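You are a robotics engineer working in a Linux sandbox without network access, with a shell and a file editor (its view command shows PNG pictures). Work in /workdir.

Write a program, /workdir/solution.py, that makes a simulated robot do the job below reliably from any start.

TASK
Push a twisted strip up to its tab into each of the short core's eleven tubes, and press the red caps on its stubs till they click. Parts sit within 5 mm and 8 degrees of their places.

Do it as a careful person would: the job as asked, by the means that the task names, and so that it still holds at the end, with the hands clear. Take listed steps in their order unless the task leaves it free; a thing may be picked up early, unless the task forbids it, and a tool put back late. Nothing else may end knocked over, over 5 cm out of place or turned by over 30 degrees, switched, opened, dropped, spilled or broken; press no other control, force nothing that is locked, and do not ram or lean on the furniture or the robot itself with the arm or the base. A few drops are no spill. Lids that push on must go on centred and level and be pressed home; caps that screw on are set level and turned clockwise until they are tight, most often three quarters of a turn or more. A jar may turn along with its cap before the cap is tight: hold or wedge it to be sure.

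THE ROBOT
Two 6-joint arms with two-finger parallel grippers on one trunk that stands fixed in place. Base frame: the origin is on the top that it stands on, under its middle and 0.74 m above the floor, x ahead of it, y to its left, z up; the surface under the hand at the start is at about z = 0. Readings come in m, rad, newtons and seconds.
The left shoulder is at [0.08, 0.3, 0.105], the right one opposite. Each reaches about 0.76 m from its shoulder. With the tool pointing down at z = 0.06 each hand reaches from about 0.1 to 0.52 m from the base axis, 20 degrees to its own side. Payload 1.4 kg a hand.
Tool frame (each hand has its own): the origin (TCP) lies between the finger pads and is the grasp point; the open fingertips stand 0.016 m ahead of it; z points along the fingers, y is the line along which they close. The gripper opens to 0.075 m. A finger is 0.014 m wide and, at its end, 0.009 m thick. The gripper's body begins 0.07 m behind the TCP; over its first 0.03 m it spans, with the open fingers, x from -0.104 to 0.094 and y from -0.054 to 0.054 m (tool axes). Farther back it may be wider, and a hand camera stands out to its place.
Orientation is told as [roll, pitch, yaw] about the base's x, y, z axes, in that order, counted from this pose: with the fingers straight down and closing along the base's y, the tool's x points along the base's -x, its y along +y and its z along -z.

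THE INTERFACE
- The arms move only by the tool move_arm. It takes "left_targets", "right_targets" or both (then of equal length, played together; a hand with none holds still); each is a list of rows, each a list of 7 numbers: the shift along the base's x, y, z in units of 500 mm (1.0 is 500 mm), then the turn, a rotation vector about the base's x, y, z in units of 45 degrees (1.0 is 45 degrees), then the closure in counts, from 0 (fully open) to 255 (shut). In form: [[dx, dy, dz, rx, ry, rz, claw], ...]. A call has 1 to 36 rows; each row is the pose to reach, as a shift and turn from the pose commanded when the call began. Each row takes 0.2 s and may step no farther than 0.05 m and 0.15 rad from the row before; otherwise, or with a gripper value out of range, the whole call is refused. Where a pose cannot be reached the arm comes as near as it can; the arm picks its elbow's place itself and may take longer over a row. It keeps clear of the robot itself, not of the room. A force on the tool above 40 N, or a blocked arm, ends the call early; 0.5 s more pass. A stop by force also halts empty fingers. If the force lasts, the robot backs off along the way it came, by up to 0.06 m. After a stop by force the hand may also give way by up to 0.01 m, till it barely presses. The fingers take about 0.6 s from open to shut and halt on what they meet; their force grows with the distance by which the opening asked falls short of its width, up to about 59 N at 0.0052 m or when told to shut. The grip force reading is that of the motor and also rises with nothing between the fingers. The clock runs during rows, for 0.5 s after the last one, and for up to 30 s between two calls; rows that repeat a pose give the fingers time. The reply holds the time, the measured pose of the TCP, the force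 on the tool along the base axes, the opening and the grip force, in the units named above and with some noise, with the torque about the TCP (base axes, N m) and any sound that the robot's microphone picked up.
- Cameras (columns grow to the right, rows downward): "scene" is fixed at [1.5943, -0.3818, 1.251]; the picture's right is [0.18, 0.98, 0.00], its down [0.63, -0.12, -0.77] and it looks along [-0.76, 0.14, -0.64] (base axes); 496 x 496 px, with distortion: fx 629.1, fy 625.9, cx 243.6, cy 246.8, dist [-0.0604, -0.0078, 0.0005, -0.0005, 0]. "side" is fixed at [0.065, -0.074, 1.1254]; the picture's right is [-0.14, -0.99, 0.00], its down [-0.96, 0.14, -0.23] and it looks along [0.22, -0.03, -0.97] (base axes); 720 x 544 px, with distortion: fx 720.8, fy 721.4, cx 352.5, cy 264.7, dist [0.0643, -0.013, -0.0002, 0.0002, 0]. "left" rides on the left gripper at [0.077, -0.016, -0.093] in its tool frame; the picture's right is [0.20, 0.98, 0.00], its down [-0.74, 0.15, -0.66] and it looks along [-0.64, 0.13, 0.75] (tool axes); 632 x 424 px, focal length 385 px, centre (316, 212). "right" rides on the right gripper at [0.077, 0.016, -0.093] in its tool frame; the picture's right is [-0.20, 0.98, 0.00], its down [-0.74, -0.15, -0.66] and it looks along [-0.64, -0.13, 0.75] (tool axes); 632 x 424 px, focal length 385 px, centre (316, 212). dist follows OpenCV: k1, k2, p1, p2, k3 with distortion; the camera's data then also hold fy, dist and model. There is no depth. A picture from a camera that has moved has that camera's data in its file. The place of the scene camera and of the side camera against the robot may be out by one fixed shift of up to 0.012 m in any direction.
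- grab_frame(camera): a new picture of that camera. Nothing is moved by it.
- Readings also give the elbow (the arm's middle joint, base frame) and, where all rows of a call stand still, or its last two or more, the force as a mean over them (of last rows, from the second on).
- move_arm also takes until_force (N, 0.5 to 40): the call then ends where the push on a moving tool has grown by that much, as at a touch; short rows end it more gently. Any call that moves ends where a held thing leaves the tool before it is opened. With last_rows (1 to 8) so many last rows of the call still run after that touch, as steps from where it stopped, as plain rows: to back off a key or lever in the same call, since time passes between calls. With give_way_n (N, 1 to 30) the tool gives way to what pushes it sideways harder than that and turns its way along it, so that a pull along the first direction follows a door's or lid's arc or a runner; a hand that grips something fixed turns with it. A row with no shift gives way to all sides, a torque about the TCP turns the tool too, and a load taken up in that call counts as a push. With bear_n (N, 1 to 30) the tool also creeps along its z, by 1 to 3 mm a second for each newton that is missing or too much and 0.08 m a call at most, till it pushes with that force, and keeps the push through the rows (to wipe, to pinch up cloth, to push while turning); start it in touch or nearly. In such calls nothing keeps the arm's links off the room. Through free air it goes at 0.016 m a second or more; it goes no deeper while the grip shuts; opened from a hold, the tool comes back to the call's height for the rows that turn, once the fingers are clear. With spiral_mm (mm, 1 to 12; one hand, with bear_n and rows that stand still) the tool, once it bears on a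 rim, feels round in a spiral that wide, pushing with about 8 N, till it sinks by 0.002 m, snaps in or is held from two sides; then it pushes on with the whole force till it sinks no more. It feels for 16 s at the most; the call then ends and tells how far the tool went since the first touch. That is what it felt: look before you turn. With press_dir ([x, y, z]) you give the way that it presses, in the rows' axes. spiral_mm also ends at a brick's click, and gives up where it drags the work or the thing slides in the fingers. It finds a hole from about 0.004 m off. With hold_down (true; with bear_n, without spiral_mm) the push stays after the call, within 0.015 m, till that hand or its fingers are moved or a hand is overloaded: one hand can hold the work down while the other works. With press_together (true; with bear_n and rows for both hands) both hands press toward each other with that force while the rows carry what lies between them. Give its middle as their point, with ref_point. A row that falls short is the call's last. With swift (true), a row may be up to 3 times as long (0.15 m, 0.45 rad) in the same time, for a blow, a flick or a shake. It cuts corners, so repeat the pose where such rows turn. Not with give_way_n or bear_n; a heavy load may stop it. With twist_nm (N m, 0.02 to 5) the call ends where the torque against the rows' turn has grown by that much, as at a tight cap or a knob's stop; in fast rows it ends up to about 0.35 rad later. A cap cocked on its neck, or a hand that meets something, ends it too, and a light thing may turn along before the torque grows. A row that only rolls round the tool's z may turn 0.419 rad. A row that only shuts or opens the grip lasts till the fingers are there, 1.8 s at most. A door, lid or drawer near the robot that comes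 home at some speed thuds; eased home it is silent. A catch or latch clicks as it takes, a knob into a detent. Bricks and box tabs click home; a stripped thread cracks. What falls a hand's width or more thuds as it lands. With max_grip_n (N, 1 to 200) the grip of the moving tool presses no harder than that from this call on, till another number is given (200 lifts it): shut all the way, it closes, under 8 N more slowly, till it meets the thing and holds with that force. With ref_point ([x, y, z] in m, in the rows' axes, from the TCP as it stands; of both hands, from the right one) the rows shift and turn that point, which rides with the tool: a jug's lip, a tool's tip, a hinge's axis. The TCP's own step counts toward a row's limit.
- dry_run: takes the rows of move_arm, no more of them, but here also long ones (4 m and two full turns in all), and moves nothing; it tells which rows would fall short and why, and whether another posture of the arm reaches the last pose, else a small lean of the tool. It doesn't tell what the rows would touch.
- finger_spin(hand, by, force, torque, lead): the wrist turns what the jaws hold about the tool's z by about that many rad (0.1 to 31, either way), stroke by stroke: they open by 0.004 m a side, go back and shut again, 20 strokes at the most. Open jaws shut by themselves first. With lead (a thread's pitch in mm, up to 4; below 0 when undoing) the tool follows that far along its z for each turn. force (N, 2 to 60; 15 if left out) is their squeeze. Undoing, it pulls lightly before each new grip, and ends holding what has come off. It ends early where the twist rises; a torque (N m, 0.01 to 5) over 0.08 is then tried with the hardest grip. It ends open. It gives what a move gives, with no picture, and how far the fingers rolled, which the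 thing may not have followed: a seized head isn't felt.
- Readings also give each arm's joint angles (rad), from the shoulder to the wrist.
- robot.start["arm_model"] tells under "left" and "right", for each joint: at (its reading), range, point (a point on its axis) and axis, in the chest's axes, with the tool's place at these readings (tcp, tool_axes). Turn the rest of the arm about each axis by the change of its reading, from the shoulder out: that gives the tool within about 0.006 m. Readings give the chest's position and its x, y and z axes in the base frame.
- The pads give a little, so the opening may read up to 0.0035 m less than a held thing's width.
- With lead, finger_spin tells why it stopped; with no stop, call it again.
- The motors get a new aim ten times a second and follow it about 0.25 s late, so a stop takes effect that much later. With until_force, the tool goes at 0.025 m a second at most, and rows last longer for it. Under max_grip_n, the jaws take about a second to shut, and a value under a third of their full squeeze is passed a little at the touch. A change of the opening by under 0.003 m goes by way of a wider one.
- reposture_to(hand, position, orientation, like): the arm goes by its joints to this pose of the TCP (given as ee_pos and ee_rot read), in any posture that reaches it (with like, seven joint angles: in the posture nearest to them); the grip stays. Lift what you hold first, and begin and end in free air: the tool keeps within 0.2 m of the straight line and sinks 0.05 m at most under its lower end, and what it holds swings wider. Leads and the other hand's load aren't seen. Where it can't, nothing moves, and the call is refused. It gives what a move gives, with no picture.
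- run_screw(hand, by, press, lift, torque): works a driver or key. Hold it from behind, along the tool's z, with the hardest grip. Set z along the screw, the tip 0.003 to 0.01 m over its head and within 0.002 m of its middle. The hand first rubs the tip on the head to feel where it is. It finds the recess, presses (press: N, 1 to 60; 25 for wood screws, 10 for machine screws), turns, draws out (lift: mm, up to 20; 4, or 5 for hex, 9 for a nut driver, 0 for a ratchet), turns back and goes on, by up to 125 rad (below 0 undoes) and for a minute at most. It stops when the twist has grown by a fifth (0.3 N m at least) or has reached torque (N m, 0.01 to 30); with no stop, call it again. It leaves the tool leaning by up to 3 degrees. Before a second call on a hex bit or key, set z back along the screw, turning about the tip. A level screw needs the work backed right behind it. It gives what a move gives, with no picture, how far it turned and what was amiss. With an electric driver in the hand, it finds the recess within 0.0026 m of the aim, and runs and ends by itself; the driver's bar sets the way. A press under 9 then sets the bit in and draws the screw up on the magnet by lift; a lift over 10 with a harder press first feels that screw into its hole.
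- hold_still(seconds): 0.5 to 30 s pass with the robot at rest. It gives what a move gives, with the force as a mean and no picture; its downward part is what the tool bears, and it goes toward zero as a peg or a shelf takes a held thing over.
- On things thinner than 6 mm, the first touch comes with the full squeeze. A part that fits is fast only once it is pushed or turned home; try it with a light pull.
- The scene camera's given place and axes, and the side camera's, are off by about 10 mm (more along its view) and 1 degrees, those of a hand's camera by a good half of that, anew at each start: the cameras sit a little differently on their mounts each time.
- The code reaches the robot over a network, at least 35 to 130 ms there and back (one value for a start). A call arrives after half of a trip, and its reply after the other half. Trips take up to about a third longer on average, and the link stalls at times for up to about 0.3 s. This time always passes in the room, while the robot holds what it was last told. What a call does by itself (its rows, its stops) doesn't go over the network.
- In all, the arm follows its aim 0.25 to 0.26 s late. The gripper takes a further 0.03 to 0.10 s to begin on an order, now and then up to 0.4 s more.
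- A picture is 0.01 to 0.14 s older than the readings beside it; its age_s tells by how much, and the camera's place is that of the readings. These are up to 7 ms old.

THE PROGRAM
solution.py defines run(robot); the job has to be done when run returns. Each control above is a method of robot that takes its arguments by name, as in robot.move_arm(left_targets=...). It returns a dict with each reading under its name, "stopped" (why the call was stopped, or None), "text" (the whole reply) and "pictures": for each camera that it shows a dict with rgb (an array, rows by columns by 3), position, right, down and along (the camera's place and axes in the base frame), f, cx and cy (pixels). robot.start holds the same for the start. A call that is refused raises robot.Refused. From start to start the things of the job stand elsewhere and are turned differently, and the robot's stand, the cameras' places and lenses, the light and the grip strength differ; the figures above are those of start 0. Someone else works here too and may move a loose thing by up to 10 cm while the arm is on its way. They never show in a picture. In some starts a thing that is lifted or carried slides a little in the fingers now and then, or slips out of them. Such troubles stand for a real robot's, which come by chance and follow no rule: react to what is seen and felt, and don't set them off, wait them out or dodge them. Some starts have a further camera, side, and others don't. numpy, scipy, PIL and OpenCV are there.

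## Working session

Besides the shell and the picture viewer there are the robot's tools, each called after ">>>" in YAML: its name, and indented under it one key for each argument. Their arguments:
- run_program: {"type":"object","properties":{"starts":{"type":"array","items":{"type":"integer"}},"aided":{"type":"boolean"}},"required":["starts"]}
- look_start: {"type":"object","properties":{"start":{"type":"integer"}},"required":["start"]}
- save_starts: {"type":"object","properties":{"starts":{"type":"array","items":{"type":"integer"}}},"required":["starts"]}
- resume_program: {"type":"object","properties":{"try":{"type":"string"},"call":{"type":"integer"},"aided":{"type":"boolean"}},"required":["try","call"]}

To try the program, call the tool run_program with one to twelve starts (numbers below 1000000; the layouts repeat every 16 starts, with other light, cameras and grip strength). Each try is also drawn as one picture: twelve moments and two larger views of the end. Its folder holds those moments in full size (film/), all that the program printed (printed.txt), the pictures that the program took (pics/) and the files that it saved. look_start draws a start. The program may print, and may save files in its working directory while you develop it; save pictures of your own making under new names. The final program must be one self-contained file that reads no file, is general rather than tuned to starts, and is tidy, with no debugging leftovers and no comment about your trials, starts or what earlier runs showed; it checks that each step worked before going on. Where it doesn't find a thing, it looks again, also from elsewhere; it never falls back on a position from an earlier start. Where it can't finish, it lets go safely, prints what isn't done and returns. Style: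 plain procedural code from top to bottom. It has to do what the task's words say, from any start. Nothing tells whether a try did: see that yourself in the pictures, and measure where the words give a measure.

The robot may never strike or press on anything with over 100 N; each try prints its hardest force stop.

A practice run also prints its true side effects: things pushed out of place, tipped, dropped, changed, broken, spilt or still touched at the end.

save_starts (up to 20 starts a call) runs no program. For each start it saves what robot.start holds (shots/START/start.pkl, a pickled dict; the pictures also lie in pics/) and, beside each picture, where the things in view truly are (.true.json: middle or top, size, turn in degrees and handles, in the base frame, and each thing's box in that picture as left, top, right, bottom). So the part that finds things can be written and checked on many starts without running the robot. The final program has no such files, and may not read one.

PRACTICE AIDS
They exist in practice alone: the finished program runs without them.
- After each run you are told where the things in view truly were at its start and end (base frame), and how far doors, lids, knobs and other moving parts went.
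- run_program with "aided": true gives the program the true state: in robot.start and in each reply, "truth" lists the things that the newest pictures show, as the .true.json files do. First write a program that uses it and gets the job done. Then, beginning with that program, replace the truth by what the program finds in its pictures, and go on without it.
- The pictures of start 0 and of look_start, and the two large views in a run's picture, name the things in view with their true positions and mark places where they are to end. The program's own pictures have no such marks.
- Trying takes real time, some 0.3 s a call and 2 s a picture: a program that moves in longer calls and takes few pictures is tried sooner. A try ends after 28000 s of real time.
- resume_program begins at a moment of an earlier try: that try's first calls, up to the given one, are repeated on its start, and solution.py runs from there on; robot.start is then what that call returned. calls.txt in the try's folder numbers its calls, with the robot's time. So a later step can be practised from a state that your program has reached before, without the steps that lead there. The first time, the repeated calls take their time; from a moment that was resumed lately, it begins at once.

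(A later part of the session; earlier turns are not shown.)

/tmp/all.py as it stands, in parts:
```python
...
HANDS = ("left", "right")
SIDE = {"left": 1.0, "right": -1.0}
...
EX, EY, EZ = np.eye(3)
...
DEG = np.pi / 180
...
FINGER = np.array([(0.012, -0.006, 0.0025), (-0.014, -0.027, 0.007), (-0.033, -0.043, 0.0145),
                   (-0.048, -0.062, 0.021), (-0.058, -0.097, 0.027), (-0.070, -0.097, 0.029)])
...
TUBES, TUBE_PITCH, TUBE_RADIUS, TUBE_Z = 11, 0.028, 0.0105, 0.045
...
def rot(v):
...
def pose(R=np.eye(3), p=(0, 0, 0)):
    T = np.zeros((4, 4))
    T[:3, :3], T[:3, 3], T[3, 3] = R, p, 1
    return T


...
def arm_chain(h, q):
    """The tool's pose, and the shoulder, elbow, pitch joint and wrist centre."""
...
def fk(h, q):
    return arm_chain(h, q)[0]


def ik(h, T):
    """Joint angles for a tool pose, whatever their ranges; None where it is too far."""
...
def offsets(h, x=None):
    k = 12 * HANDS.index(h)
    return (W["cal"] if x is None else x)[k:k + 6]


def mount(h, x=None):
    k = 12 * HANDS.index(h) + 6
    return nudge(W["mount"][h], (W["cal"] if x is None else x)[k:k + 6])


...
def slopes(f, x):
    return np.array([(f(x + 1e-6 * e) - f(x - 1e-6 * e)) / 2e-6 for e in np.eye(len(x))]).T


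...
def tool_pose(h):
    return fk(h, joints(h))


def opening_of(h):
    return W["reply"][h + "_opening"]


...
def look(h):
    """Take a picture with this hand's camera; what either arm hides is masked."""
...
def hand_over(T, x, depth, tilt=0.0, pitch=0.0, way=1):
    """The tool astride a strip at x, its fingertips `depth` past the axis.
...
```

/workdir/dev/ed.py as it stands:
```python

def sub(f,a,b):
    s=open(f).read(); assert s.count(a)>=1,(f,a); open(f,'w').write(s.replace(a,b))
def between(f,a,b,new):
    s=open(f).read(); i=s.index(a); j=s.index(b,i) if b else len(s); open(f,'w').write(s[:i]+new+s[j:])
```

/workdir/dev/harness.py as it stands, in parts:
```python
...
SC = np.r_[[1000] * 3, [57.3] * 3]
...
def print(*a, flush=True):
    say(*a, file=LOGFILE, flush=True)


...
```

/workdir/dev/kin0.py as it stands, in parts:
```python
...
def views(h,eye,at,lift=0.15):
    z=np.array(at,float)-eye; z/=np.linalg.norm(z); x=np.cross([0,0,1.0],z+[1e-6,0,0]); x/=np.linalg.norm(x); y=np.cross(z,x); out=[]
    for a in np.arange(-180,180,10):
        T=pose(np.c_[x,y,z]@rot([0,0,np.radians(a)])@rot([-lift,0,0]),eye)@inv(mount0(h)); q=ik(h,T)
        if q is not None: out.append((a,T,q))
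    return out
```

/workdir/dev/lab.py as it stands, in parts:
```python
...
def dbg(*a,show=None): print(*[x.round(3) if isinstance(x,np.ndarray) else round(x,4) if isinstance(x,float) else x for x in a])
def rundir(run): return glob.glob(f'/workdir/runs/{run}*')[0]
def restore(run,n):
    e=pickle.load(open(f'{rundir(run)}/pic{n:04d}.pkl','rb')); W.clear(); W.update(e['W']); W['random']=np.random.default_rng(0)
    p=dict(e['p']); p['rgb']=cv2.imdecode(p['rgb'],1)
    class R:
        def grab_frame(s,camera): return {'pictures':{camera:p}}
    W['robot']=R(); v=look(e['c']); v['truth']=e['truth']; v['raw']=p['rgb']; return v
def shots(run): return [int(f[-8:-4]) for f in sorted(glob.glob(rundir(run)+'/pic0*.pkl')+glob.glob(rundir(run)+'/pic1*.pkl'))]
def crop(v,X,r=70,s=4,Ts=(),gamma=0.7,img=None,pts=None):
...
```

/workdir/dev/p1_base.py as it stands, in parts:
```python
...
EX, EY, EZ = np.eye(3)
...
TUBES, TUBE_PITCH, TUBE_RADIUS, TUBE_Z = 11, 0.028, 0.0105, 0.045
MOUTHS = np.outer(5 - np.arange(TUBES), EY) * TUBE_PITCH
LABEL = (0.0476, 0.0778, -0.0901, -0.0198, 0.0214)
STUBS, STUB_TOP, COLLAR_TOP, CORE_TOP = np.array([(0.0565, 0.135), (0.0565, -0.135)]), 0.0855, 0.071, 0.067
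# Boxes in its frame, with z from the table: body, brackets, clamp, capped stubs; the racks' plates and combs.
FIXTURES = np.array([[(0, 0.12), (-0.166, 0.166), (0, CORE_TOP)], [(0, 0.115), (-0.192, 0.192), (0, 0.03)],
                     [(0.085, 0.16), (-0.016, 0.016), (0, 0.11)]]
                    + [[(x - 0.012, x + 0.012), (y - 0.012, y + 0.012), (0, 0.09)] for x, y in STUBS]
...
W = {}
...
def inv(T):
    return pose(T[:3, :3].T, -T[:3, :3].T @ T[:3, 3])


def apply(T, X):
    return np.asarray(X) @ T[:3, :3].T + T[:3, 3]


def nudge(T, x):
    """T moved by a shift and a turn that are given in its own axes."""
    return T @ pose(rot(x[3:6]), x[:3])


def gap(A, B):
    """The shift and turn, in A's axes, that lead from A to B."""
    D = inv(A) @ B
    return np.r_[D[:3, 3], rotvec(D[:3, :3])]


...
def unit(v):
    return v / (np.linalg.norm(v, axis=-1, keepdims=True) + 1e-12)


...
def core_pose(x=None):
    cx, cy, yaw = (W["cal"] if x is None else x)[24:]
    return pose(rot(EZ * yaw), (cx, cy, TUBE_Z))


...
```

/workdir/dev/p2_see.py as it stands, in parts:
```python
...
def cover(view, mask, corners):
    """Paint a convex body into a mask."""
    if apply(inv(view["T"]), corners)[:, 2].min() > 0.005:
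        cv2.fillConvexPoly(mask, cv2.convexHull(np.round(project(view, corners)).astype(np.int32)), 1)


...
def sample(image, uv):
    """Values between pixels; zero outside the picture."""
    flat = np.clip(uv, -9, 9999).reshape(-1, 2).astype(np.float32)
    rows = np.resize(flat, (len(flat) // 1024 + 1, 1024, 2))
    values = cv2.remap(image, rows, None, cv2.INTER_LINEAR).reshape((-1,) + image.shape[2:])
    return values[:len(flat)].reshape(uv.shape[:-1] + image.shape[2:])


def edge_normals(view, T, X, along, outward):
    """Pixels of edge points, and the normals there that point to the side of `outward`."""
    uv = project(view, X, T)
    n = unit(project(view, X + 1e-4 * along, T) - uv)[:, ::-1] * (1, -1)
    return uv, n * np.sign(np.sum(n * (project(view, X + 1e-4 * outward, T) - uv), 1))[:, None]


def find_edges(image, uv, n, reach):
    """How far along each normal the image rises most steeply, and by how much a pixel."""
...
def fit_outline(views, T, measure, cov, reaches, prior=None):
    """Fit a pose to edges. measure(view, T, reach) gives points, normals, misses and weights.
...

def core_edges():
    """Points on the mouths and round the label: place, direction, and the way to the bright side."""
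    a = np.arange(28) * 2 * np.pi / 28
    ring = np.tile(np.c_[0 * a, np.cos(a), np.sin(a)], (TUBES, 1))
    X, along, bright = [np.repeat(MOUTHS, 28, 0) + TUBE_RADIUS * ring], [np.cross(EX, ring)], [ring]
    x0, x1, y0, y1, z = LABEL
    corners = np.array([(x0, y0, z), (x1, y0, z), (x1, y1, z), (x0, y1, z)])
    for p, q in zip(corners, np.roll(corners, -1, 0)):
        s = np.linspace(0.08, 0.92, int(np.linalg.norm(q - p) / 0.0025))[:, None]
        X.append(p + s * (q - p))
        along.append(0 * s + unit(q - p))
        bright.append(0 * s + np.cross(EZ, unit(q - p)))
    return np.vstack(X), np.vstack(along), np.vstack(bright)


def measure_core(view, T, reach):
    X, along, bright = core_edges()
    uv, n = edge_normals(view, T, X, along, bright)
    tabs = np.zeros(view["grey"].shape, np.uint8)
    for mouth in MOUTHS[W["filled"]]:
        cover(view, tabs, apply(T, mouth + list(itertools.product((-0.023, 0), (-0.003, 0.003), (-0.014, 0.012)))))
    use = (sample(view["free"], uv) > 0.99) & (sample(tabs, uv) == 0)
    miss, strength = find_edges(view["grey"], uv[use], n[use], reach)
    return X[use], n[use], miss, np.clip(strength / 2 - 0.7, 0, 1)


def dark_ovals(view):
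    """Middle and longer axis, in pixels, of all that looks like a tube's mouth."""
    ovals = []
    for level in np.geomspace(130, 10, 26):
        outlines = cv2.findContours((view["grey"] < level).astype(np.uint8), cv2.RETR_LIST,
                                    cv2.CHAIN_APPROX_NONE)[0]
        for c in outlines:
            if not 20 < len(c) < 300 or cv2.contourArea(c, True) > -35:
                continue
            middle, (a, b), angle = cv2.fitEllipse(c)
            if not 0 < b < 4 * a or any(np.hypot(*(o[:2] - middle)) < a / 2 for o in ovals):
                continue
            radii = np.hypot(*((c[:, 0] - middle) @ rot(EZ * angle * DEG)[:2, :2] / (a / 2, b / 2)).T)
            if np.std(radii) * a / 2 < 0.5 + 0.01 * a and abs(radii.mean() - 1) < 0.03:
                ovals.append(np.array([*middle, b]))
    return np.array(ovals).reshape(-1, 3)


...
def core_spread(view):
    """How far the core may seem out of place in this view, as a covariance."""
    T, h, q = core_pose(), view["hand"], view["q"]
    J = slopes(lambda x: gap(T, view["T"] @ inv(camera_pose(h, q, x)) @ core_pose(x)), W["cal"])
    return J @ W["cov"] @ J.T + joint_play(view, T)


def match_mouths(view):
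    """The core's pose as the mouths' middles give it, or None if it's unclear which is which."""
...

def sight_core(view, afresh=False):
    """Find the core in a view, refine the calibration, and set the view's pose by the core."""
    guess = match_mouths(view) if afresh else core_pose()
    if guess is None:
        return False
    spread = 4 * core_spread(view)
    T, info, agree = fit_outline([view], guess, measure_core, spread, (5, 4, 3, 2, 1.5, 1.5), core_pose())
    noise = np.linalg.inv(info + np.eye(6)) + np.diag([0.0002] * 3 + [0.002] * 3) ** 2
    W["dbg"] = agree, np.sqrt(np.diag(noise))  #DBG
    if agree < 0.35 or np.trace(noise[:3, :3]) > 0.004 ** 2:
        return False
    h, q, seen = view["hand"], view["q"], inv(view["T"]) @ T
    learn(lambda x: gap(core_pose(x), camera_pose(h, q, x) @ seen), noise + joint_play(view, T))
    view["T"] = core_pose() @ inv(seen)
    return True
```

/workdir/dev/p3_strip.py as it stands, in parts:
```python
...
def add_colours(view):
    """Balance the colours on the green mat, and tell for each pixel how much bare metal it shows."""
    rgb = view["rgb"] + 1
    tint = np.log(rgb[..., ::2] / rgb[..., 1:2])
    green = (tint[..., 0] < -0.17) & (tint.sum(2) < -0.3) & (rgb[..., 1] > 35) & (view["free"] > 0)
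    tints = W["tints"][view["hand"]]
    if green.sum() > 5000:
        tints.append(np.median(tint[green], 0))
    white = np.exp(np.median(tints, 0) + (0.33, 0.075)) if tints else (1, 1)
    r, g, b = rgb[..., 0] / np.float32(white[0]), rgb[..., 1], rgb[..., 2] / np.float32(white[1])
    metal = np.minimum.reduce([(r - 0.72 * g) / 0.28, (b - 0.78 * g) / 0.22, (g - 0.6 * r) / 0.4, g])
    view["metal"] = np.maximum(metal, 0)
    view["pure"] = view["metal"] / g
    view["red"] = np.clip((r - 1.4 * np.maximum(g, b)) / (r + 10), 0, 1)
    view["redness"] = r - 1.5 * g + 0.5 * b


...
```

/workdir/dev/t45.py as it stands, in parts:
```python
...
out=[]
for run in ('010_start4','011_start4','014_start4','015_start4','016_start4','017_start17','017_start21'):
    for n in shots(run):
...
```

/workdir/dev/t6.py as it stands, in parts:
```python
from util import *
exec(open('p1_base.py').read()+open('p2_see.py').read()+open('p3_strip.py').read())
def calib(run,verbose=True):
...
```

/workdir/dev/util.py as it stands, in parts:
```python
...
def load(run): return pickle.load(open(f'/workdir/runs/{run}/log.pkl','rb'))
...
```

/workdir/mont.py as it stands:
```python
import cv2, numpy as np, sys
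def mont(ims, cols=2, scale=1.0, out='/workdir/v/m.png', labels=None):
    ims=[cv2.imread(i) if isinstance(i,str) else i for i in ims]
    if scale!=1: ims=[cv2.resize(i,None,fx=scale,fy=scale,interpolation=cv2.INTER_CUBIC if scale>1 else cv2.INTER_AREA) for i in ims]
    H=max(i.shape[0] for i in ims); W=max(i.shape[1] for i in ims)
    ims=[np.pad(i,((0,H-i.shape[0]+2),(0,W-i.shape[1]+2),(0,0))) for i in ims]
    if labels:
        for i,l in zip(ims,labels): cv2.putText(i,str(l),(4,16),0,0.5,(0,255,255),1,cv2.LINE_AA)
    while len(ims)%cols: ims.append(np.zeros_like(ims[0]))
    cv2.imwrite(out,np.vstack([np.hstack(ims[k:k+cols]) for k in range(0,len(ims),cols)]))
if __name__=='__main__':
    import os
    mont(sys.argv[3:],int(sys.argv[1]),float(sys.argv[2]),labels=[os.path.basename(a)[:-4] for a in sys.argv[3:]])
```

```bash
cd /workdir/dev; python - <<'E'
from ed import *
sub('p1_base.py','''LABEL = (0.0476, 0.0778, -0.0901, -0.0198, 0.0214)
''','''LABEL, SEAMS, SEAM_END = (0.0476, 0.0778, -0.0901, -0.0198, 0.0214), (0.0165, 0.111), 0.1607
''')
sub('p1_base.py','''[[(0, 0.12), (-0.166, 0.166), (0, CORE_TOP)], [(0, 0.115), (-0.192, 0.192), (0, 0.03)],
                     [(0.085, 0.16), (-0.016, 0.016), (0, 0.11)]]''','''[[(0, 0.128), (-0.166, 0.166), (0, CORE_TOP)], [(0, 0.115), (-0.192, 0.192), (0, 0.03)],
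                     [(0.085, 0.17), (0.025, 0.078), (0, 0.1)]]''')
between('p2_see.py','def core_edges():','def dark_ovals','''def core_edges():
    """Points on the mouths, round the label and along the dark seams in the yellow bands.

    For each: its place, its direction, the way to the bright side, and whether that is the yellow side.
    """
    a = np.arange(28) * 2 * np.pi / 28
    ring = np.tile(np.c_[0 * a, np.cos(a), np.sin(a)], (TUBES, 1))
    edges = [np.c_[np.repeat(MOUTHS, 28, 0) + TUBE_RADIUS * ring, np.cross(EX, ring), ring, np.zeros(len(ring))]]
    x0, x1, y0, y1, z = LABEL
    corners = [(x0, y0), (x1, y0), (x1, y1), (x0, y1)]
    lines = [(p, q, 0.0025, 0) for p, q in zip(corners, corners[1:] + corners[:1])]
    for x, side in itertools.product(SEAMS, (1, -1)):
        lines.append(((x + 0.0023 * side, side * SEAM_END), (x + 0.0023 * side, -side * SEAM_END), 0.009, 1))
        lines.append(((x + 0.0075 + 0.004 * side, side * SEAM_END), (x + 0.0075 - 0.004 * side, side * SEAM_END), 0.002, 1))
    for p, q, step, yellow in lines:
        p, d = np.r_[p, z], np.r_[np.subtract(q, p), 0]
        for s in np.linspace(0.06, 0.94, int(np.linalg.norm(d) / step)):
            edges.append(np.r_[p + s * d, unit(d), np.cross(EZ, unit(d)), yellow])
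    return np.split(np.vstack(edges), (3, 6, 9), 1)


CORE_EDGES = core_edges()


def core_outline(view, T):
    """The core's edge points that nothing hides, with their pixels, normals and kind."""
    X, along, bright, yellow = CORE_EDGES
    uv, n = edge_normals(view, T, X, along, bright)
    tabs = np.zeros(view["grey"].shape, np.uint8)
    for mouth in MOUTHS[W["filled"]]:
        cover(view, tabs, apply(T, mouth + list(itertools.product((-0.023, 0), (-0.003, 0.003), (-0.014, 0.012)))))
    use = (sample(view["free"], uv) > 0.99) & (sample(tabs, uv) == 0)
    use &= (X[:, 0] > 0) | (unit(apply(inv(T), view["T"][:3, 3]) - X)[:, 0] < -0.2)
    return X[use], uv[use], n[use], yellow[use, 0] > 0


def measure_core(view, T, reach):
    X, uv, n, yellow = core_outline(view, T)
    miss, strength = np.where(yellow, find_edges(view["yellow"], uv, n, reach), find_edges(view["grey"], uv, n, reach))
    return X, n, miss, np.clip(strength / 2 - 0.7, 0, 1) * np.where(yellow, 0.4, 1)


def slid_onto_core(view, T):
    """The core's pose, turned about the eye to where its edges fit the picture best."""
    _, uv, n, yellow = core_outline(view, T)
    shifts = np.array(list(itertools.product(np.arange(-21, 22, 1.5), repeat=2)))
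    spots = uv + shifts[:, None]
    rises = [sample(view[kind], spots + 1.5 * n) - sample(view[kind], spots - 1.5 * n) for kind in ("yellow", "grey")]
    score = np.sqrt(np.clip(np.where(yellow, *rises), 0, 25)).sum(1)
    u, v = shifts[np.argmax(score * np.exp(-0.5 * np.sum(shifts ** 2, 1) / 60 ** 2))] / view["f"]
    return nudge(view["T"], (0, 0, 0, -v, u, 0)) @ inv(view["T"]) @ T


''')
between('p2_see.py','def sight_core(','    h, q, seen =','''def sight_core(view):
    """Find the core in a view, refine the calibration, and set the view's pose by the core."""
    spread = 4 * core_spread(view)
    guesses = [T for T in (core_pose(), slid_onto_core(view, core_pose()), match_mouths(view)) if T is not None]
    fits = [fit_outline([view], T, measure_core, spread, (5, 4, 3, 2, 1.5, 1.5), core_pose()) for T in guesses]
    T, info, agree = max(fits, key=lambda fit: fit[2])
    noise = np.linalg.inv(info + np.eye(6)) + np.diag([0.0002] * 3 + [0.002] * 3) ** 2
    W["dbg"] = np.array([f[2] for f in fits]), np.sqrt(np.diag(noise)) * SC  #DBG
    if agree < 0.65 or np.trace(noise[:3, :3]) > 0.004 ** 2:
        return False
''')
sub('p3_strip.py','''    view["redness"] = r - 1.5 * g + 0.5 * b
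''','''    view["redness"], view["yellow"] = r - 1.5 * g + 0.5 * b, (r + g) / 2 - b
''')
for f in ('p6_find.py','p8_insert.py','p9_caps.py'):
    s=open(f).read()
    for v in ('view','beside'):
        s=s.replace(f'sight_core({v}, afresh=True) or sight_core({v})',f'sight_core({v})').replace(f'sight_core({v}) or sight_core({v}, afresh=True)',f'sight_core({v})').replace(f'sight_core({v}, afresh=True)',f'sight_core({v})')
    open(f,'w').write(s)
E
cat > t47.py <<'E'
from lab import *
import re
S=pickle.load(open('sights.pkl','rb')); out=[]
for o in S:
    run,n=o['run'],o['n']
    if run[:3] not in('017','010'): continue
    log=[l for l in open(rundir(run)+'/dbg.txt') if re.match(f'{n} (grip|tab|cap)',l)]
    if not log and n>34: continue
    v=restore(run,n); T0=v['T']; ok=sight_core(v); a,sd=W['dbg']
    C=inv(v['T'])@core_pose()
    out.append(dict(o,ok=ok,C2=C,a=a,q=v['q'],hand=v['hand'],sd=sd,mount=W['mount'][v['hand']],held=W['held'][v['hand']] is not None))
    if a.max()<0.78 or not ok or o['agree']<0.8: print(run[-2:],n,ok,round(o['agree'],2),a,sd.round(1),(gap(o['C'],C)*SC).round(1) if ok else '')
print(len(out),np.histogram([o['a'].max() for o in out],np.arange(0,1.01,.1))[0])
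d=np.array([gap(o['C'],o['C2'])*SC for o in out if o['ok'] and o['agree']>0.8]); print(d.mean(0),d.std(0),abs(d).max(0))
pickle.dump(out,open('sights2.pkl','wb'))
E
time python t47.py
```

```text
t4 5 False 0.29 [0.218 0.296] [1.6 1.9 1.9 0.4 0.7 0.3] 
t4 23 True 0.36 [0.28  0.957] [0.3 0.4 0.3 0.2 0.2 0.1] [-5.9  1.2 -2.6 -0.4 -1.3 -0.5]
17 7 True 0.34 [0.298 0.954] [0.5 0.6 1.3 0.4 0.6 0.1] [-7.9 -7.3 -6.9 -0.5  2.1 -1.5]
17 9 True 0.36 [0.381 0.977] [0.3 0.3 0.6 0.3 0.4 0.1] [-12.7   0.2  -0.   -1.4   0.4  -0.3]
17 21 True 0.35 [0.338 0.97 ] [0.2 0.3 0.3 0.2 0.2 0.1] [ 6.6 -2.2  1.3 -0.6  0.5  0.8]
17 23 True 0.52 [0.459 0.976] [0.3 0.3 0.5 0.2 0.3 0.1] [ 6.8 -0.2  5.4  0.6  2.7  0.2]
17 226 True 0.7 [0.783 0.786] [0.3 0.8 0.6 0.2 0.3 0.2] [ 0.  -0.2 -0.1 -0.1  0.2 -0. ]
17 252 True 0.72 [0.746 0.743] [0.4 0.7 0.7 0.2 0.3 0.2] [ 0.1 -0.2 -0.2  0.   0.3  0. ]
17 258 False 0.51 [0.602 0.606] [0.5 0.8 0.9 0.4 0.5 0.3] 
17 305 True 0.7 [0.741 0.741] [0.5 0.9 0.8 0.2 0.3 0.2] [-0.  -0.  -0.  -0.   0.2  0. ]
17 307 True 0.71 [0.744 0.744] [0.5 0.9 0.8 0.2 0.3 0.2] [-0.  -0.  -0.1 -0.   0.2  0. ]
17 311 False 0.47 [0.613 0.613] [0.6 1.1 1.1 0.4 0.4 0.3] 
17 338 True 0.73 [0.81  0.813] [0.3 0.3 0.5 0.3 0.3 0.2] [-0.1  0.   0.1 -0.   0.1 -0. ]
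17 489 True 0.29 [0.333 0.669] [0.5 0.7 0.8 0.2 0.3 0.2] [-6.1 -3.1  2.2 -0.6  0.6  0.1]
17 491 True 0.28 [0.501 0.7  ] [0.3 0.5 0.6 0.2 0.3 0.1] [-5.4 -3.3  0.9 -0.2  0.1 -0.7]
17 495 True 0.28 [0.496 0.689] [0.4 0.5 0.6 0.2 0.3 0.1] [-5.3 -3.3  0.7 -0.2  0.1 -0.6]
17 498 True 0.34 [0.407 0.686] [0.4 0.5 0.6 0.2 0.3 0.1] [-5.7 -3.2  1.3 -0.3  0.2 -0.6]
17 500 True 0.28 [0.425 0.695] [0.4 0.5 0.6 0.2 0.3 0.1] [-5.2 -3.2  0.8 -0.2  0.1 -0.7]
17 502 True 0.39 [0.707 0.81 ] [0.4 0.5 0.6 0.2 0.3 0.2] [-3.2 -1.1  2.1 -0.1 -0.4 -0.9]
17 505 True 0.36 [0.422 0.81 ] [0.4 0.5 0.6 0.2 0.3 0.2] [-5.6 -2.3  3.  -0.2 -0.3 -0.9]
17 509 True 0.35 [0.442 0.788] [0.4 0.5 0.6 0.2 0.3 0.2] [-4.6 -3.8  3.8 -0.6 -0.  -0.6]
17 511 True 0.33 [0.43  0.813] [0.4 0.5 0.6 0.2 0.3 0.2] [-5.9 -4.3  4.7 -0.8  0.1 -0.7]
17 515 True 0.43 [0.439 0.807] [0.4 0.5 0.6 0.2 0.3 0.2] [-5.3 -2.1  3.  -0.2 -0.5 -1.2]
17 519 True 0.39 [0.651 0.765] [0.4 0.6 0.7 0.2 0.3 0.2] [-3.  -1.2  2.1 -0.2 -0.4 -0.8]
17 521 True 0.38 [0.513 0.804] [0.5 0.6 0.6 0.2 0.3 0.2] [-4.2 -0.7  2.2  0.  -0.8 -1.4]
17 526 True 0.39 [0.559 0.807] [0.5 0.6 0.7 0.2 0.3 0.2] [-4.4 -0.6  2.4 -0.  -0.7 -1.3]
17 532 True 0.45 [0.631 0.763] [0.5 0.6 0.7 0.2 0.3 0.2] [-3.  -0.9  2.3 -0.2 -0.4 -0.9]
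17 617 True 0.77 [0.807 0.804] [0.3 0.3 0.4 0.2 0.2 0.1] [ 0. -0.  0. -0.  0.  0.]
17 691 True 0.83 [0.772 0.769] [0.6 0.3 0.4 0.2 0.2 0.3] [ 0.  0. -0. -0.  0. -0.]
17 695 True 0.81 [0.76  0.763] [0.7 0.3 0.4 0.2 0.2 0.3] [-0.  0.  0. -0.  0. -0.]
17 895 False 0.45 [0.639 0.636] [0.3 0.4 0.5 0.2 0.3 0.1] 
21 5 False 0.38 [0.319 0.341] [0.9 1.2 1.2 0.3 0.5 0.3] 
21 9 True 0.58 [0.52  0.905] [0.3 0.4 0.7 0.3 0.3 0.2] [ 6.3  3.2 11.7 -0.7 -1.  -0.1]
21 17 True 0.65 [0.48  0.858] [0.3 0.3 0.6 0.2 0.3 0.1] [ 6.6  4.7 10.2 -1.2 -1.3 -0.1]
21 19 False 0.46 [0.347 0.549] [0.4 0.7 0.8 0.3 0.4 0.2] 
21 21 True 0.31 [0.25  0.946] [0.3 0.4 0.4 0.2 0.2 0.1] [-23.   -7.9   2.6  -2.1   5.5  -3.3]
21 25 True 0.54 [0.455 0.966] [0.2 0.3 0.4 0.3 0.3 0.1] [ 7.7 -7.1  4.1  0.5 -0.3  0. ]
21 29 True 0.38 [0.439 0.942] [0.2 0.3 0.4 0.3 0.3 0.2] [ 6.5 -2.   2.  -0.2 -0.2  0.8]
21 499 True 0.28 [0.201 0.802] [0.3 0.3 0.4 0.3 0.2 0.2] [ 3.5  3.4  2.5 -0.  -0.7  0.2]
21 504 True 0.21 [0.247 0.809] [0.3 0.3 0.4 0.3 0.2 0.2] [ 4.9  4.2  3.6 -0.2 -0.9  0.5]
21 506 True 0.16 [0.231 0.802] [0.3 0.3 0.4 0.3 0.2 0.2] [ 4.3  4.   3.5 -0.2 -0.8  0.4]
21 511 True 0.19 [0.221 0.799] [0.3 0.3 0.4 0.3 0.2 0.2] [ 4.5  3.9  3.4 -0.2 -0.9  0.4]
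21 513 True 0.16 [0.235 0.792] [0.3 0.3 0.4 0.3 0.2 0.2] [ 4.5  3.9  3.3 -0.1 -0.8  0.4]
21 517 True 0.18 [0.2   0.794] [0.3 0.3 0.4 0.3 0.2 0.2] [ 4.3  3.5  3.4 -0.2 -0.6  0.5]
21 519 True 0.19 [0.212 0.794] [0.3 0.3 0.4 0.3 0.2 0.2] [ 4.4  3.5  2.6  0.1 -0.9  0.2]
21 525 True 0.2 [0.217 0.807] [0.3 0.3 0.4 0.3 0.2 0.2] [ 4.6  3.5  3.2 -0.1 -0.7  0.4]
242 [  0   0   1   1   0   1   8  15  96 120]
[ 0.001 -0.005 -0.001 -0.008  0.019 -0.005] [0.033 0.037 0.063 0.023 0.062 0.016] [0.199 0.259 0.548 0.15  0.559 0.084]
real	1m14.666s
user	1m16.501s
sys	0m3.726s
```

```bash
cd /workdir/dev; sed -i 's/if agree < 0.65 or/if agree < 0.62 or/' p2_see.py; cat > t48.py <<'E'
from lab import *
from scipy.optimize import least_squares
S=[o for o in pickle.load(open('sights2.pkl','rb')) if o['ok'] and o['a'].max()>0.72]
def torques(h,q):
    T,(sh,el,wr,ce)=arm_chain(h,q); g=-EZ
    ms=[(1.0,(sh+el)/2,1),(0.9,(el+wr)/2,2),(0.4,(wr+ce)/2,3),(0.4,ce+T[:3,0]*0.02,4),(0.7,apply(T,(-0.01,0,-0.10)),5),(0.1,apply(T,(0.085,-0.018*SIDE[h],-0.11)),5)]
    ay=rot(EZ*q[0])@EY; ax=rot(EZ*q[0])@rot(EY*q[1:4].sum())@EX
    J=[(sh,EZ),(sh,ay),(el,ay),(wr,ay),(ce,ax),(T[:3,3],T[:3,2])]
    return np.array([sum(m*9.81*np.cross(p-o,g)@a for m,p,k in ms if k>=j) for j,(o,a) in enumerate(J)])
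for run in ('010_start4','017_start17','017_start21'):
    L=[]; 
    for o in S:
        if o['run']==run and not any(abs(o['q']-p['q']).max()<0.08 and o['hand']==p['hand'] for p in L): L.append(o)
    for o in L: o['tau']=torques(o['hand'],o['q'])
    x0={'010_start4':0.31,'017_start17':0.36,'017_start21':0.31}[run]
    print(run,[sum(o['hand']==h for o in L) for h in HANDS])
    for name,use in (('const',(0,0)),('comp',(1,0)),('lash',(0,1)),('both',(1,1))):
        def res(x,raw=False):
            r=[]
            for o in L:
                k=24*HANDS.index(o['hand']); p=x[k:k+24]
                q=o['q']+p[:6]+use[0]*p[12:18]*o['tau']+use[1]*p[18:24]*np.tanh(o['tau']/[1,.5,.5,.1,.1,.03])
                cam=fk(o['hand'],q)@nudge(o['mount'],p[6:12]); core=pose(rot(EZ*x[50]),(x[48],x[49],TUBE_Z))
                r.append(gap(core,cam@o['C2'])*SC)
            r=np.array(r)
            if raw: return r
            pr=np.r_[np.array([0.7,1.2,1,1.5,1.6,1.6])*DEG,0.004,0.004,0.008,[0.5*DEG]*3,np.array([.1,.3,.3,2,2,5])*DEG,[0.7*DEG]*6]
            return np.r_[(r/[0.8,0.8,0.8,0.3,0.3,0.3]).ravel(),x[:48]/np.r_[pr,pr]]
        x=np.r_[np.zeros(48),x0,0,0]; x=least_squares(res,x,loss='soft_l1',x_scale=0.01,max_nfev=12).x; r=res(x,True)
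        print(' ',name,np.sqrt((r**2).mean(0)).round(2),abs(r).max(0).round(1),(x[48:]*[1000,1000,57.3]).round(1))
        if name in('both','const'):
            for k in (0,24): print('     ',(x[k:k+6]/DEG).round(1),(x[k+6:k+12]*SC).round(1),(x[k+12:k+18]/DEG).round(2)*use[0],(x[k+18:k+24]/DEG).round(2)*use[1])
E
time python t48.py
```

```text
010_start4 [6, 16]
  const [0.45 0.38 0.37 0.15 0.16 0.14] [1.1 0.9 0.9 0.4 0.5 0.3] [355.3 -11.   -0.4]
      [ 0.   0.3 -0.   0.7  1.5 -1.5] [ -2.7   0.6 -12.6   0.2   0.8  -0.4] [-0. -0.  0. -0.  0. -0.] [0. 0. 0. 0. 0. 0.]
      [-0.3  0.3  0.1  1.6  1.4 -0.4] [-0.1 -3.6 -3.2  0.3 -0.3 -0.6] [-0. -0. -0. -0. -0. -0.] [ 0.  0.  0. -0. -0.  0.]
  comp [4.31 1.43 1.03 0.99 0.36 0.86] [10.8  4.2  2.   2.   1.   2.1] [356.4  -4.5  -0. ]
  lash [0.77 0.83 0.7  0.48 0.39 0.56] [1.6 2.8 2.4 1.4 1.  1.4] [354.7  -7.3  -0.2]
  both [4.31 1.54 0.94 0.93 0.36 0.86] [10.4  4.2  1.9  2.1  1.   2.1] [356.   -4.6  -0.1]
      [-0.3 -0.1  0.1  0.3  0.6 -0.4] [  0.    2.7 -21.6   0.1   0.2  -0.4] [ 0.    0.04  0.26 -0.02 -0.02 -0.  ] [-0.   -0.13  0.09 -0.05 -0.2  -0.04]
      [ 0.  -0.1  0.1  0.4  0.8 -0.1] [ 0.2 -4.  -1.3  0.4 -0.4 -0.5] [ 0.    0.05  0.09 -0.01  0.05 -0.  ] [-0.   -0.07  0.06  0.14  0.22  0.  ]
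017_start17 [18, 17]
  const [1.88 2.58 2.35 0.34 0.62 0.5 ] [4.6 5.9 4.6 0.9 1.5 1.4] [ 356.5 -100.6    0.2]
      [0.8 0.6 0.9 0.9 0.1 0. ] [ -1.4  -4.4 -10.7   0.1   0.1   0.2] [-0.  0.  0. -0.  0.  0.] [ 0. -0.  0. -0. -0.  0.]
      [ 1.2 -0.1 -0.2 -0.6  0.2 -0.8] [-2.6 -7.4  8.8 -0.5  0.4 -0.7] [-0. -0. -0. -0.  0. -0.] [-0.  0. -0. -0. -0. -0.]
  comp [2.41 3.44 3.53 0.63 0.78 0.65] [ 7.5 11.5  6.4  1.3  1.9  1.6] [354.3 -98.5   0.1]
  lash [1.11 2.32 1.6  0.29 0.58 0.44] [2.8 4.7 3.9 0.8 1.5 1.2] [ 356.6 -100.8    0.3]
  both [5.39 4.96 3.9  0.91 0.65 0.79] [16.6 21.9  9.7  1.6  1.7  1.7] [354.5 -91.5  -0. ]
      [ 0.9 -0.2  0.1  0.2 -0.2  0.1] [  2.8   0.3 -20.9   0.    0.    0.1] [-0.    0.13  0.37 -0.05 -0.02 -0.  ] [-0.   -0.15  0.08 -0.02  0.08 -0.02]
      [ 1.1  0.  -0.  -0.3 -0.1 -0.6] [  4.7 -12.3  11.8  -0.1   0.4  -0.4] [ 0.   -0.16 -0.05  0.03  0.02  0.  ] [-0.    0.01 -0.01 -0.05 -0.07  0.04]
017_start21 [12, 13]
  const [1.38 0.78 0.82 0.21 0.29 0.17] [5.  1.5 1.7 0.5 0.5 0.4] [319.   96.5   0.1]
      [-0.5  0.1 -0.8 -1.2 -1.7  0. ] [-0.  -0.   7.4 -0.1  0.1  0.1] [ 0. -0.  0.  0. -0. -0.] [-0. -0.  0. -0. -0.  0.]
      [ 0.4  0.1 -0.5 -2.5 -0.3 -1.3] [-9.7  1.   5.8 -0.5  1.  -0.7] [-0.  0.  0.  0. -0.  0.] [ 0.  0. -0.  0. -0.  0.]
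  comp [1.87 1.97 1.87 0.37 0.9  0.24] [5.2 5.7 3.9 0.9 2.  0.5] [320.4  93.2  -0.5]
  lash [1.85 1.33 2.47 0.28 0.66 0.2 ] [4.2 3.5 5.3 0.7 1.3 0.5] [318.1  93.1  -0.3]
  both [2.05 1.27 1.99 0.37 0.85 0.2 ] [5.3 3.  5.2 0.8 1.8 0.4] [318.8  92.4  -0.4]
      [-0.7  0.2 -0.1 -0.4 -1.1  0.1] [-0.6 -3.3 10.  -0.2  0.2  0.3] [-0.    0.07 -0.38 -0.05  0.11  0.01] [ 0.    0.19 -0.07 -0.01  0.31  0.19]
      [ 0.2 -0.3 -0.1 -1.4 -0.2 -1. ] [-9.7  2.9  3.5 -0.4  0.8 -0.5] [-0.    0.16 -0.14 -0.23  0.03  0.  ] [-0.   -0.3  -0.11  0.21  0.05  0.04]
real	0m31.846s
user	0m41.301s
sys	0m0.100s
```

```bash
cd /workdir/dev; python - <<'E'
from ed import *
sub('t48.py',"x=least_squares(res,x,loss='soft_l1',x_scale=0.01,max_nfev=12).x;","""
        for it in range(3):
            r=res(x); J=np.array([(res(x+1e-6*e)-r)/1e-6 for e in np.eye(len(x))]).T; x=x-np.linalg.lstsq(J,r,rcond=None)[0]
       """)
sub('t48.py',"x0,0,0]; \n","x0,0,0]\n")
sub('t48.py',"(x[48:]*[1000,1000,57.3]).round(1))","(x[48:]*[1000,1000,57.3]).round(1),round(np.sum(res(x)**2)))")
E
time python t48.py
```

```text
010_start4 [6, 16]
  const [0.45 0.36 0.36 0.13 0.16 0.12] [1.  0.9 0.9 0.3 0.5 0.2] [355.4 -11.   -0.4] 41
      [-0.   0.4 -0.2  0.8  1.4 -2.1] [ -0.7   0.8 -12.4   0.2   0.3   0. ] [-0. -0.  0. -0. -0.  0.] [-0. -0.  0.  0. -0.  0.]
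      [-0.3  0.2  0.1  1.6  1.4 -0.5] [ 0.4 -3.7 -3.1  0.3 -0.5 -0.5] [-0. -0.  0. -0.  0. -0.] [ 0. -0. -0.  0.  0.  0.]
  comp [0.32 0.32 0.34 0.11 0.14 0.11] [0.7 0.8 0.7 0.3 0.4 0.2] [355.1 -10.8  -0.4] 34
  lash [0.39 0.35 0.39 0.13 0.15 0.1 ] [1.  0.8 0.9 0.4 0.5 0.2] [355.5 -11.2  -0.5] 38
  both [0.3  0.32 0.34 0.11 0.14 0.1 ] [0.6 0.8 0.7 0.3 0.5 0.2] [355.2 -10.9  -0.4] 33
      [-0.1  0.2 -0.3  0.8  1.4 -2.2] [ -0.6   0.9 -12.3   0.2   0.3   0. ] [0.   0.03 0.05 0.41 0.   0.21] [ 0.    0.06 -0.16 -0.12 -0.02  0.13]
      [-0.3 -0.  -0.2  1.5  1.3 -0.6] [ 0.3 -3.9 -2.9  0.4 -0.5 -0.5] [ 0.    0.02  0.09  0.2   0.41 -0.53] [-0.   -0.   -0.11  0.04  0.   -0.25]
017_start17 [18, 17]
  const [0.62 0.74 0.58 0.27 0.19 0.18] [1.5 1.9 1.4 0.6 0.4 0.5] [ 360.4 -100.6    1.4] 145
      [ 1.4  0.5  0.3  1.5  0.4 -0.4] [ -0.   -4.6 -10.2  -0.3   0.2   0.2] [-0.  0. -0.  0.  0. -0.] [ 0. -0. -0. -0.  0. -0.]
      [ 1.3  0.2 -0.2 -1.   0.3 -2.6] [-3.  -5.2  9.7 -0.4  0.1 -0.1] [-0. -0. -0. -0.  0. -0.] [ 0.  0. -0.  0. -0.  0.]
  comp [0.49 0.64 0.49 0.2  0.17 0.18] [1.4 1.5 1.3 0.4 0.5 0.4] [ 360.1 -102.5    1.2] 104
  lash [0.53 0.77 0.6  0.24 0.17 0.17] [1.1 1.8 1.5 0.5 0.4 0.4] [ 360.7 -101.6    1.3] 132
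  both [0.47 0.59 0.47 0.19 0.16 0.18] [1.2 1.5 1.4 0.4 0.5 0.4] [ 360.  -102.4    1.2] 97
      [ 1.   0.2 -0.5  1.4  0.2 -0.4] [-0.  -4.4 -9.8 -0.2  0.2  0.1] [-0.    0.05  0.15  0.39 -0.87 -0.42] [ 0.    0.08 -0.23  0.03  0.36 -0.09]
      [ 1.1 -0.2  0.1 -1.2  0.3 -2.6] [-2.9 -4.9  8.8 -0.4  0.1 -0.1] [ 0.    0.06 -0.01  0.29  0.02 -0.12] [ 0.   -0.07  0.05 -0.06  0.08 -0.05]
017_start21 [12, 13]
  const [0.81 0.49 0.44 0.18 0.13 0.14] [2.8 1.  0.9 0.4 0.3 0.3] [318.6 100.    0.8] 78
      [-0.   0.2 -0.2 -1.7 -1.8 -0.1] [ 0.8  1.5  4.9 -0.  -0.  -0.1] [ 0.  0. -0. -0.  0.  0.] [-0.  0. -0.  0.  0.  0.]
      [ 0.7  0.5 -0.8 -2.8 -0.4 -2.8] [-7.2  1.1  5.9 -0.4  0.  -0. ] [0. 0. 0. 0. 0. 0.] [ 0.  0. -0. -0.  0. -0.]
  comp [0.62 0.46 0.32 0.18 0.13 0.14] [1.5 1.2 0.7 0.5 0.3 0.3] [318.3 100.2   0.9] 63
  lash [0.71 0.51 0.39 0.19 0.11 0.14] [1.7 1.2 0.9 0.5 0.2 0.3] [318.5 100.2   0.9] 69
  both [0.6  0.45 0.3  0.18 0.13 0.14] [1.5 1.1 0.7 0.5 0.3 0.3] [318.6 100.2   0.9] 61
      [ 0.   0.  -0.4 -1.7 -1.8 -0.1] [ 0.6  1.8  5.  -0.1 -0.  -0.1] [ 0.    0.03  0.11 -1.17 -0.36  0.26] [ 0.    0.02 -0.21  0.2   0.04  0.14]
      [ 0.7  0.2 -0.6 -2.8 -0.3 -2.8] [-7.   1.2  5.9 -0.1  0.1  0. ] [-0.    0.03  0.02  0.33  0.5  -0.16] [ 0.    0.06 -0.29  0.06 -0.07 -0.09]
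real	0m10.891s
user	0m12.123s
sys	0m0.088s
```

```bash
cd /workdir/dev; cat > t49.py <<'E'
from lab import *
import lab
k=0
for run in ('017_start17','017_start21'):
    cal=cov=None; S=[o for o in pickle.load(open('sights2.pkl','rb')) if o['run']==run]; views={}
    for n in sorted({o['n'] for o in S}|{n for n in shots(run) if n<34}):
        v=restore(run,n)
        if cal is not None:
            W['cal'],W['cov']=cal,cov; v=look(v['hand'])
        ok=sight_core(v); cal,cov=W['cal'],W['cov']
        if n<34: views[v['hand']]=n; print(n,ok,end='; ')
        if n==max(m for m in shots(run) if m<34) or n==S[-1]['n']:
            print()
            for i,h in enumerate(HANDS):
                J=slopes(lambda x: inv(mount(h,x))[:3,3],cal); Jz=slopes(lambda x: (inv(core_pose(x))@fk(h,ik(h,hand_over(pose(p=(0.22,0.3*SIDE[h],0.01)),0,0,pitch=0.2))+offsets(h,x)))[:3,3],cal)
                print(run,n,h,(offsets(h)/DEG).round(1),(cal[12*i+6:12*i+12]*SC).round(1),'tcp in cam sd',np.sqrt(np.diag(J@cov@J.T))*1000,'tcp sd',np.sqrt(np.diag(Jz@cov@Jz.T))*1000,cal[24:]*[1000,1000,57.3])
    for h,n in views.items():
        v=restore(run,n); W['cal'],W['cov']=cal,cov; v=look(h); o=opening_of(h); T=tool_pose(h)
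        for s in (1,-1):
            P=np.array([(x,s*(o/2+y),z) for z,back,thick in FINGER[:2] for x in (back,0.008) for y in (0,thick)])
            cv2.imwrite(f'/tmp/c{k}.png',crop(v,apply(T,(0,s*o/2,0.005)),r=45,s=4,pts=apply(T,P),gamma=0.5)); k+=1
E
python t49.py; python ../mont.py 4 1 /tmp/c[0-7].png
```

```text
5 True; 7 True; 9 True; 11 True; 13 True; 15 True; 17 True; 19 True; 21 True; 23 True; 26 True; 28 True; 30 True; 32 True; 
017_start17 32 left [ 1.3  0.9  0.   1.4  0.2 -0.3] [ -0.2  -4.  -10.5  -0.4   0.2   0.1] tcp in cam sd [0.501 0.454 0.81 ] tcp sd [0.895 0.748 0.51 ] [ 361.663 -101.329    1.414]
017_start17 32 right [ 1.3  0.  -0.2 -1.1  0.5 -2.7] [-3.4 -5.  10.8 -0.2  0.2  0. ] tcp in cam sd [0.555 0.414 1.028] tcp sd [0.678 0.644 0.834] [ 361.663 -101.329    1.414]

017_start17 924 left [ 1.2  0.5  0.2  1.5  0.1 -0.5] [-0.3 -4.3 -9.4 -0.2  0.2  0.1] tcp in cam sd [0.403 0.196 0.348] tcp sd [0.382 0.464 0.307] [ 361.144 -101.071    1.347]
017_start17 924 right [ 1.3  0.1 -0.1 -1.2  0.6 -2.6] [-3.2 -5.3  9.7 -0.3  0.3  0. ] tcp in cam sd [0.467 0.228 0.495] tcp sd [0.434 0.456 0.413] [ 361.144 -101.071    1.347]Traceback (most recent call last):
  File "/workdir/dev/t49.py", line 21, in <module>
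    cv2.imwrite(f'/tmp/c{k}.png',crop(v,apply(T,(0,s*o/2,0.005)),r=45,s=4,pts=apply(T,P),gamma=0.5)); k+=1
                                 ~~~~^^^^^^^^^^^^^^^^^^^^^^^^^^^^^^^^^^^^^^^^^^^^^^^^^^^^^^^^^^^^^^
  File "/workdir/dev/lab.py", line 17, in crop
    src=v['raw'][:,:,::-1] if img is None else np.dstack([np.clip(img,0,255)]*3)
        ~^^^^^^^
KeyError: 'raw'
[ WARN:0@0.010] global loadsave.cpp:275 findDecoder imread_('/tmp/c[0-7].png'): can't open/read file: check file path/integrity
Traceback (most recent call last):
  File "/workdir/dev/../mont.py", line 13, in <module>
    mont(sys.argv[3:],int(sys.argv[1]),float(sys.argv[2]),labels=[os.path.basename(a)[:-4] for a in sys.argv[3:]])
    ~~~~^^^^^^^^^^^^^^^^^^^^^^^^^^^^^^^^^^^^^^^^^^^^^^^^^^^^^^^^^^^^^^^^^^^^^^^^^^^^^^^^^^^^^^^^^^^^^^^^^^^^^^^^^^
  File "/workdir/dev/../mont.py", line 5, in mont
    H=max(i.shape[0] for i in ims); W=max(i.shape[1] for i in ims)
  File "/workdir/dev/../mont.py", line 5, in <genexpr>
    H=max(i.shape[0] for i in ims); W=max(i.shape[1] for i in ims)
          ^^^^^^^
AttributeError: 'NoneType' object has no attribute 'shape'
```

View /workdir/v/m.png

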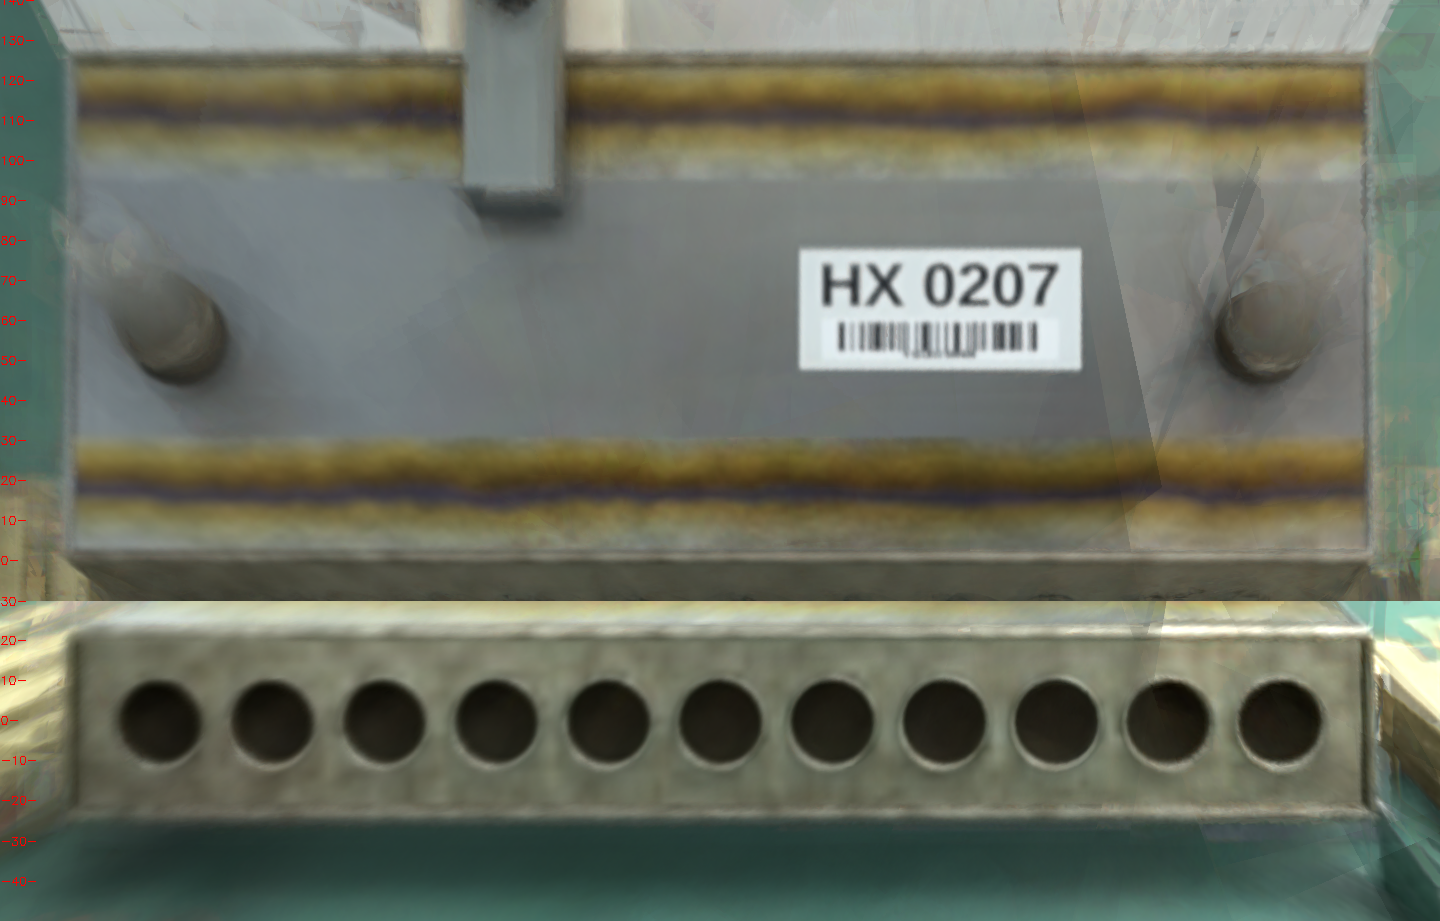

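```bash
cd /workdir/dev; sed -i "s/W\['cal'\],W\['cov'\]=cal,cov; v=look(h); o=/W['cal'],W['cov']=cal,cov; raw=v['raw']; v=look(h); v['raw']=raw; o=/" t49.py; python t49.py | tail -7; python ../mont.py 4 1 /tmp/c[0-7].png
```

```text
017_start17 924 right [ 1.3  0.1 -0.1 -1.2  0.6 -2.6] [-3.2 -5.3  9.7 -0.3  0.3  0. ] tcp in cam sd [0.467 0.228 0.495] tcp sd [0.434 0.456 0.413] [ 361.144 -101.071    1.347]
5 False; 7 True; 9 True; 11 True; 13 True; 15 True; 17 True; 19 False; 21 False; 23 True; 25 True; 27 True; 29 True; 31 True; 33 True; 
017_start21 33 left [-0.   0.4 -0.7 -1.5 -2.   0. ] [ 0.5  0.9  6.7  0.  -0.1 -0.1] tcp in cam sd [0.552 0.507 1.148] tcp sd [0.695 0.761 0.936] [320.742  99.475   0.649]
017_start21 33 right [ 0.6  0.7 -0.9 -2.7 -0.2 -2.7] [-7.2  1.8  6.6 -0.2  0.1  0. ] tcp in cam sd [0.605 0.502 0.961] tcp sd [1.106 0.915 0.836] [320.742  99.475   0.649]

017_start21 598 left [-0.1  0.3 -0.6 -1.6 -1.9  0. ] [ 0.5  1.   6.4  0.1 -0.  -0. ] tcp in cam sd [0.488 0.326 0.68 ] tcp sd [0.461 0.529 0.629] [320.571  98.857   0.676]
017_start21 598 right [ 0.5  0.4 -0.6 -2.8 -0.3 -2.8] [-7.   1.4  6.4 -0.3  0.1 -0. ] tcp in cam sd [0.465 0.324 0.56 ] tcp sd [0.595 0.534 0.348] [320.571  98.857   0.676]
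```

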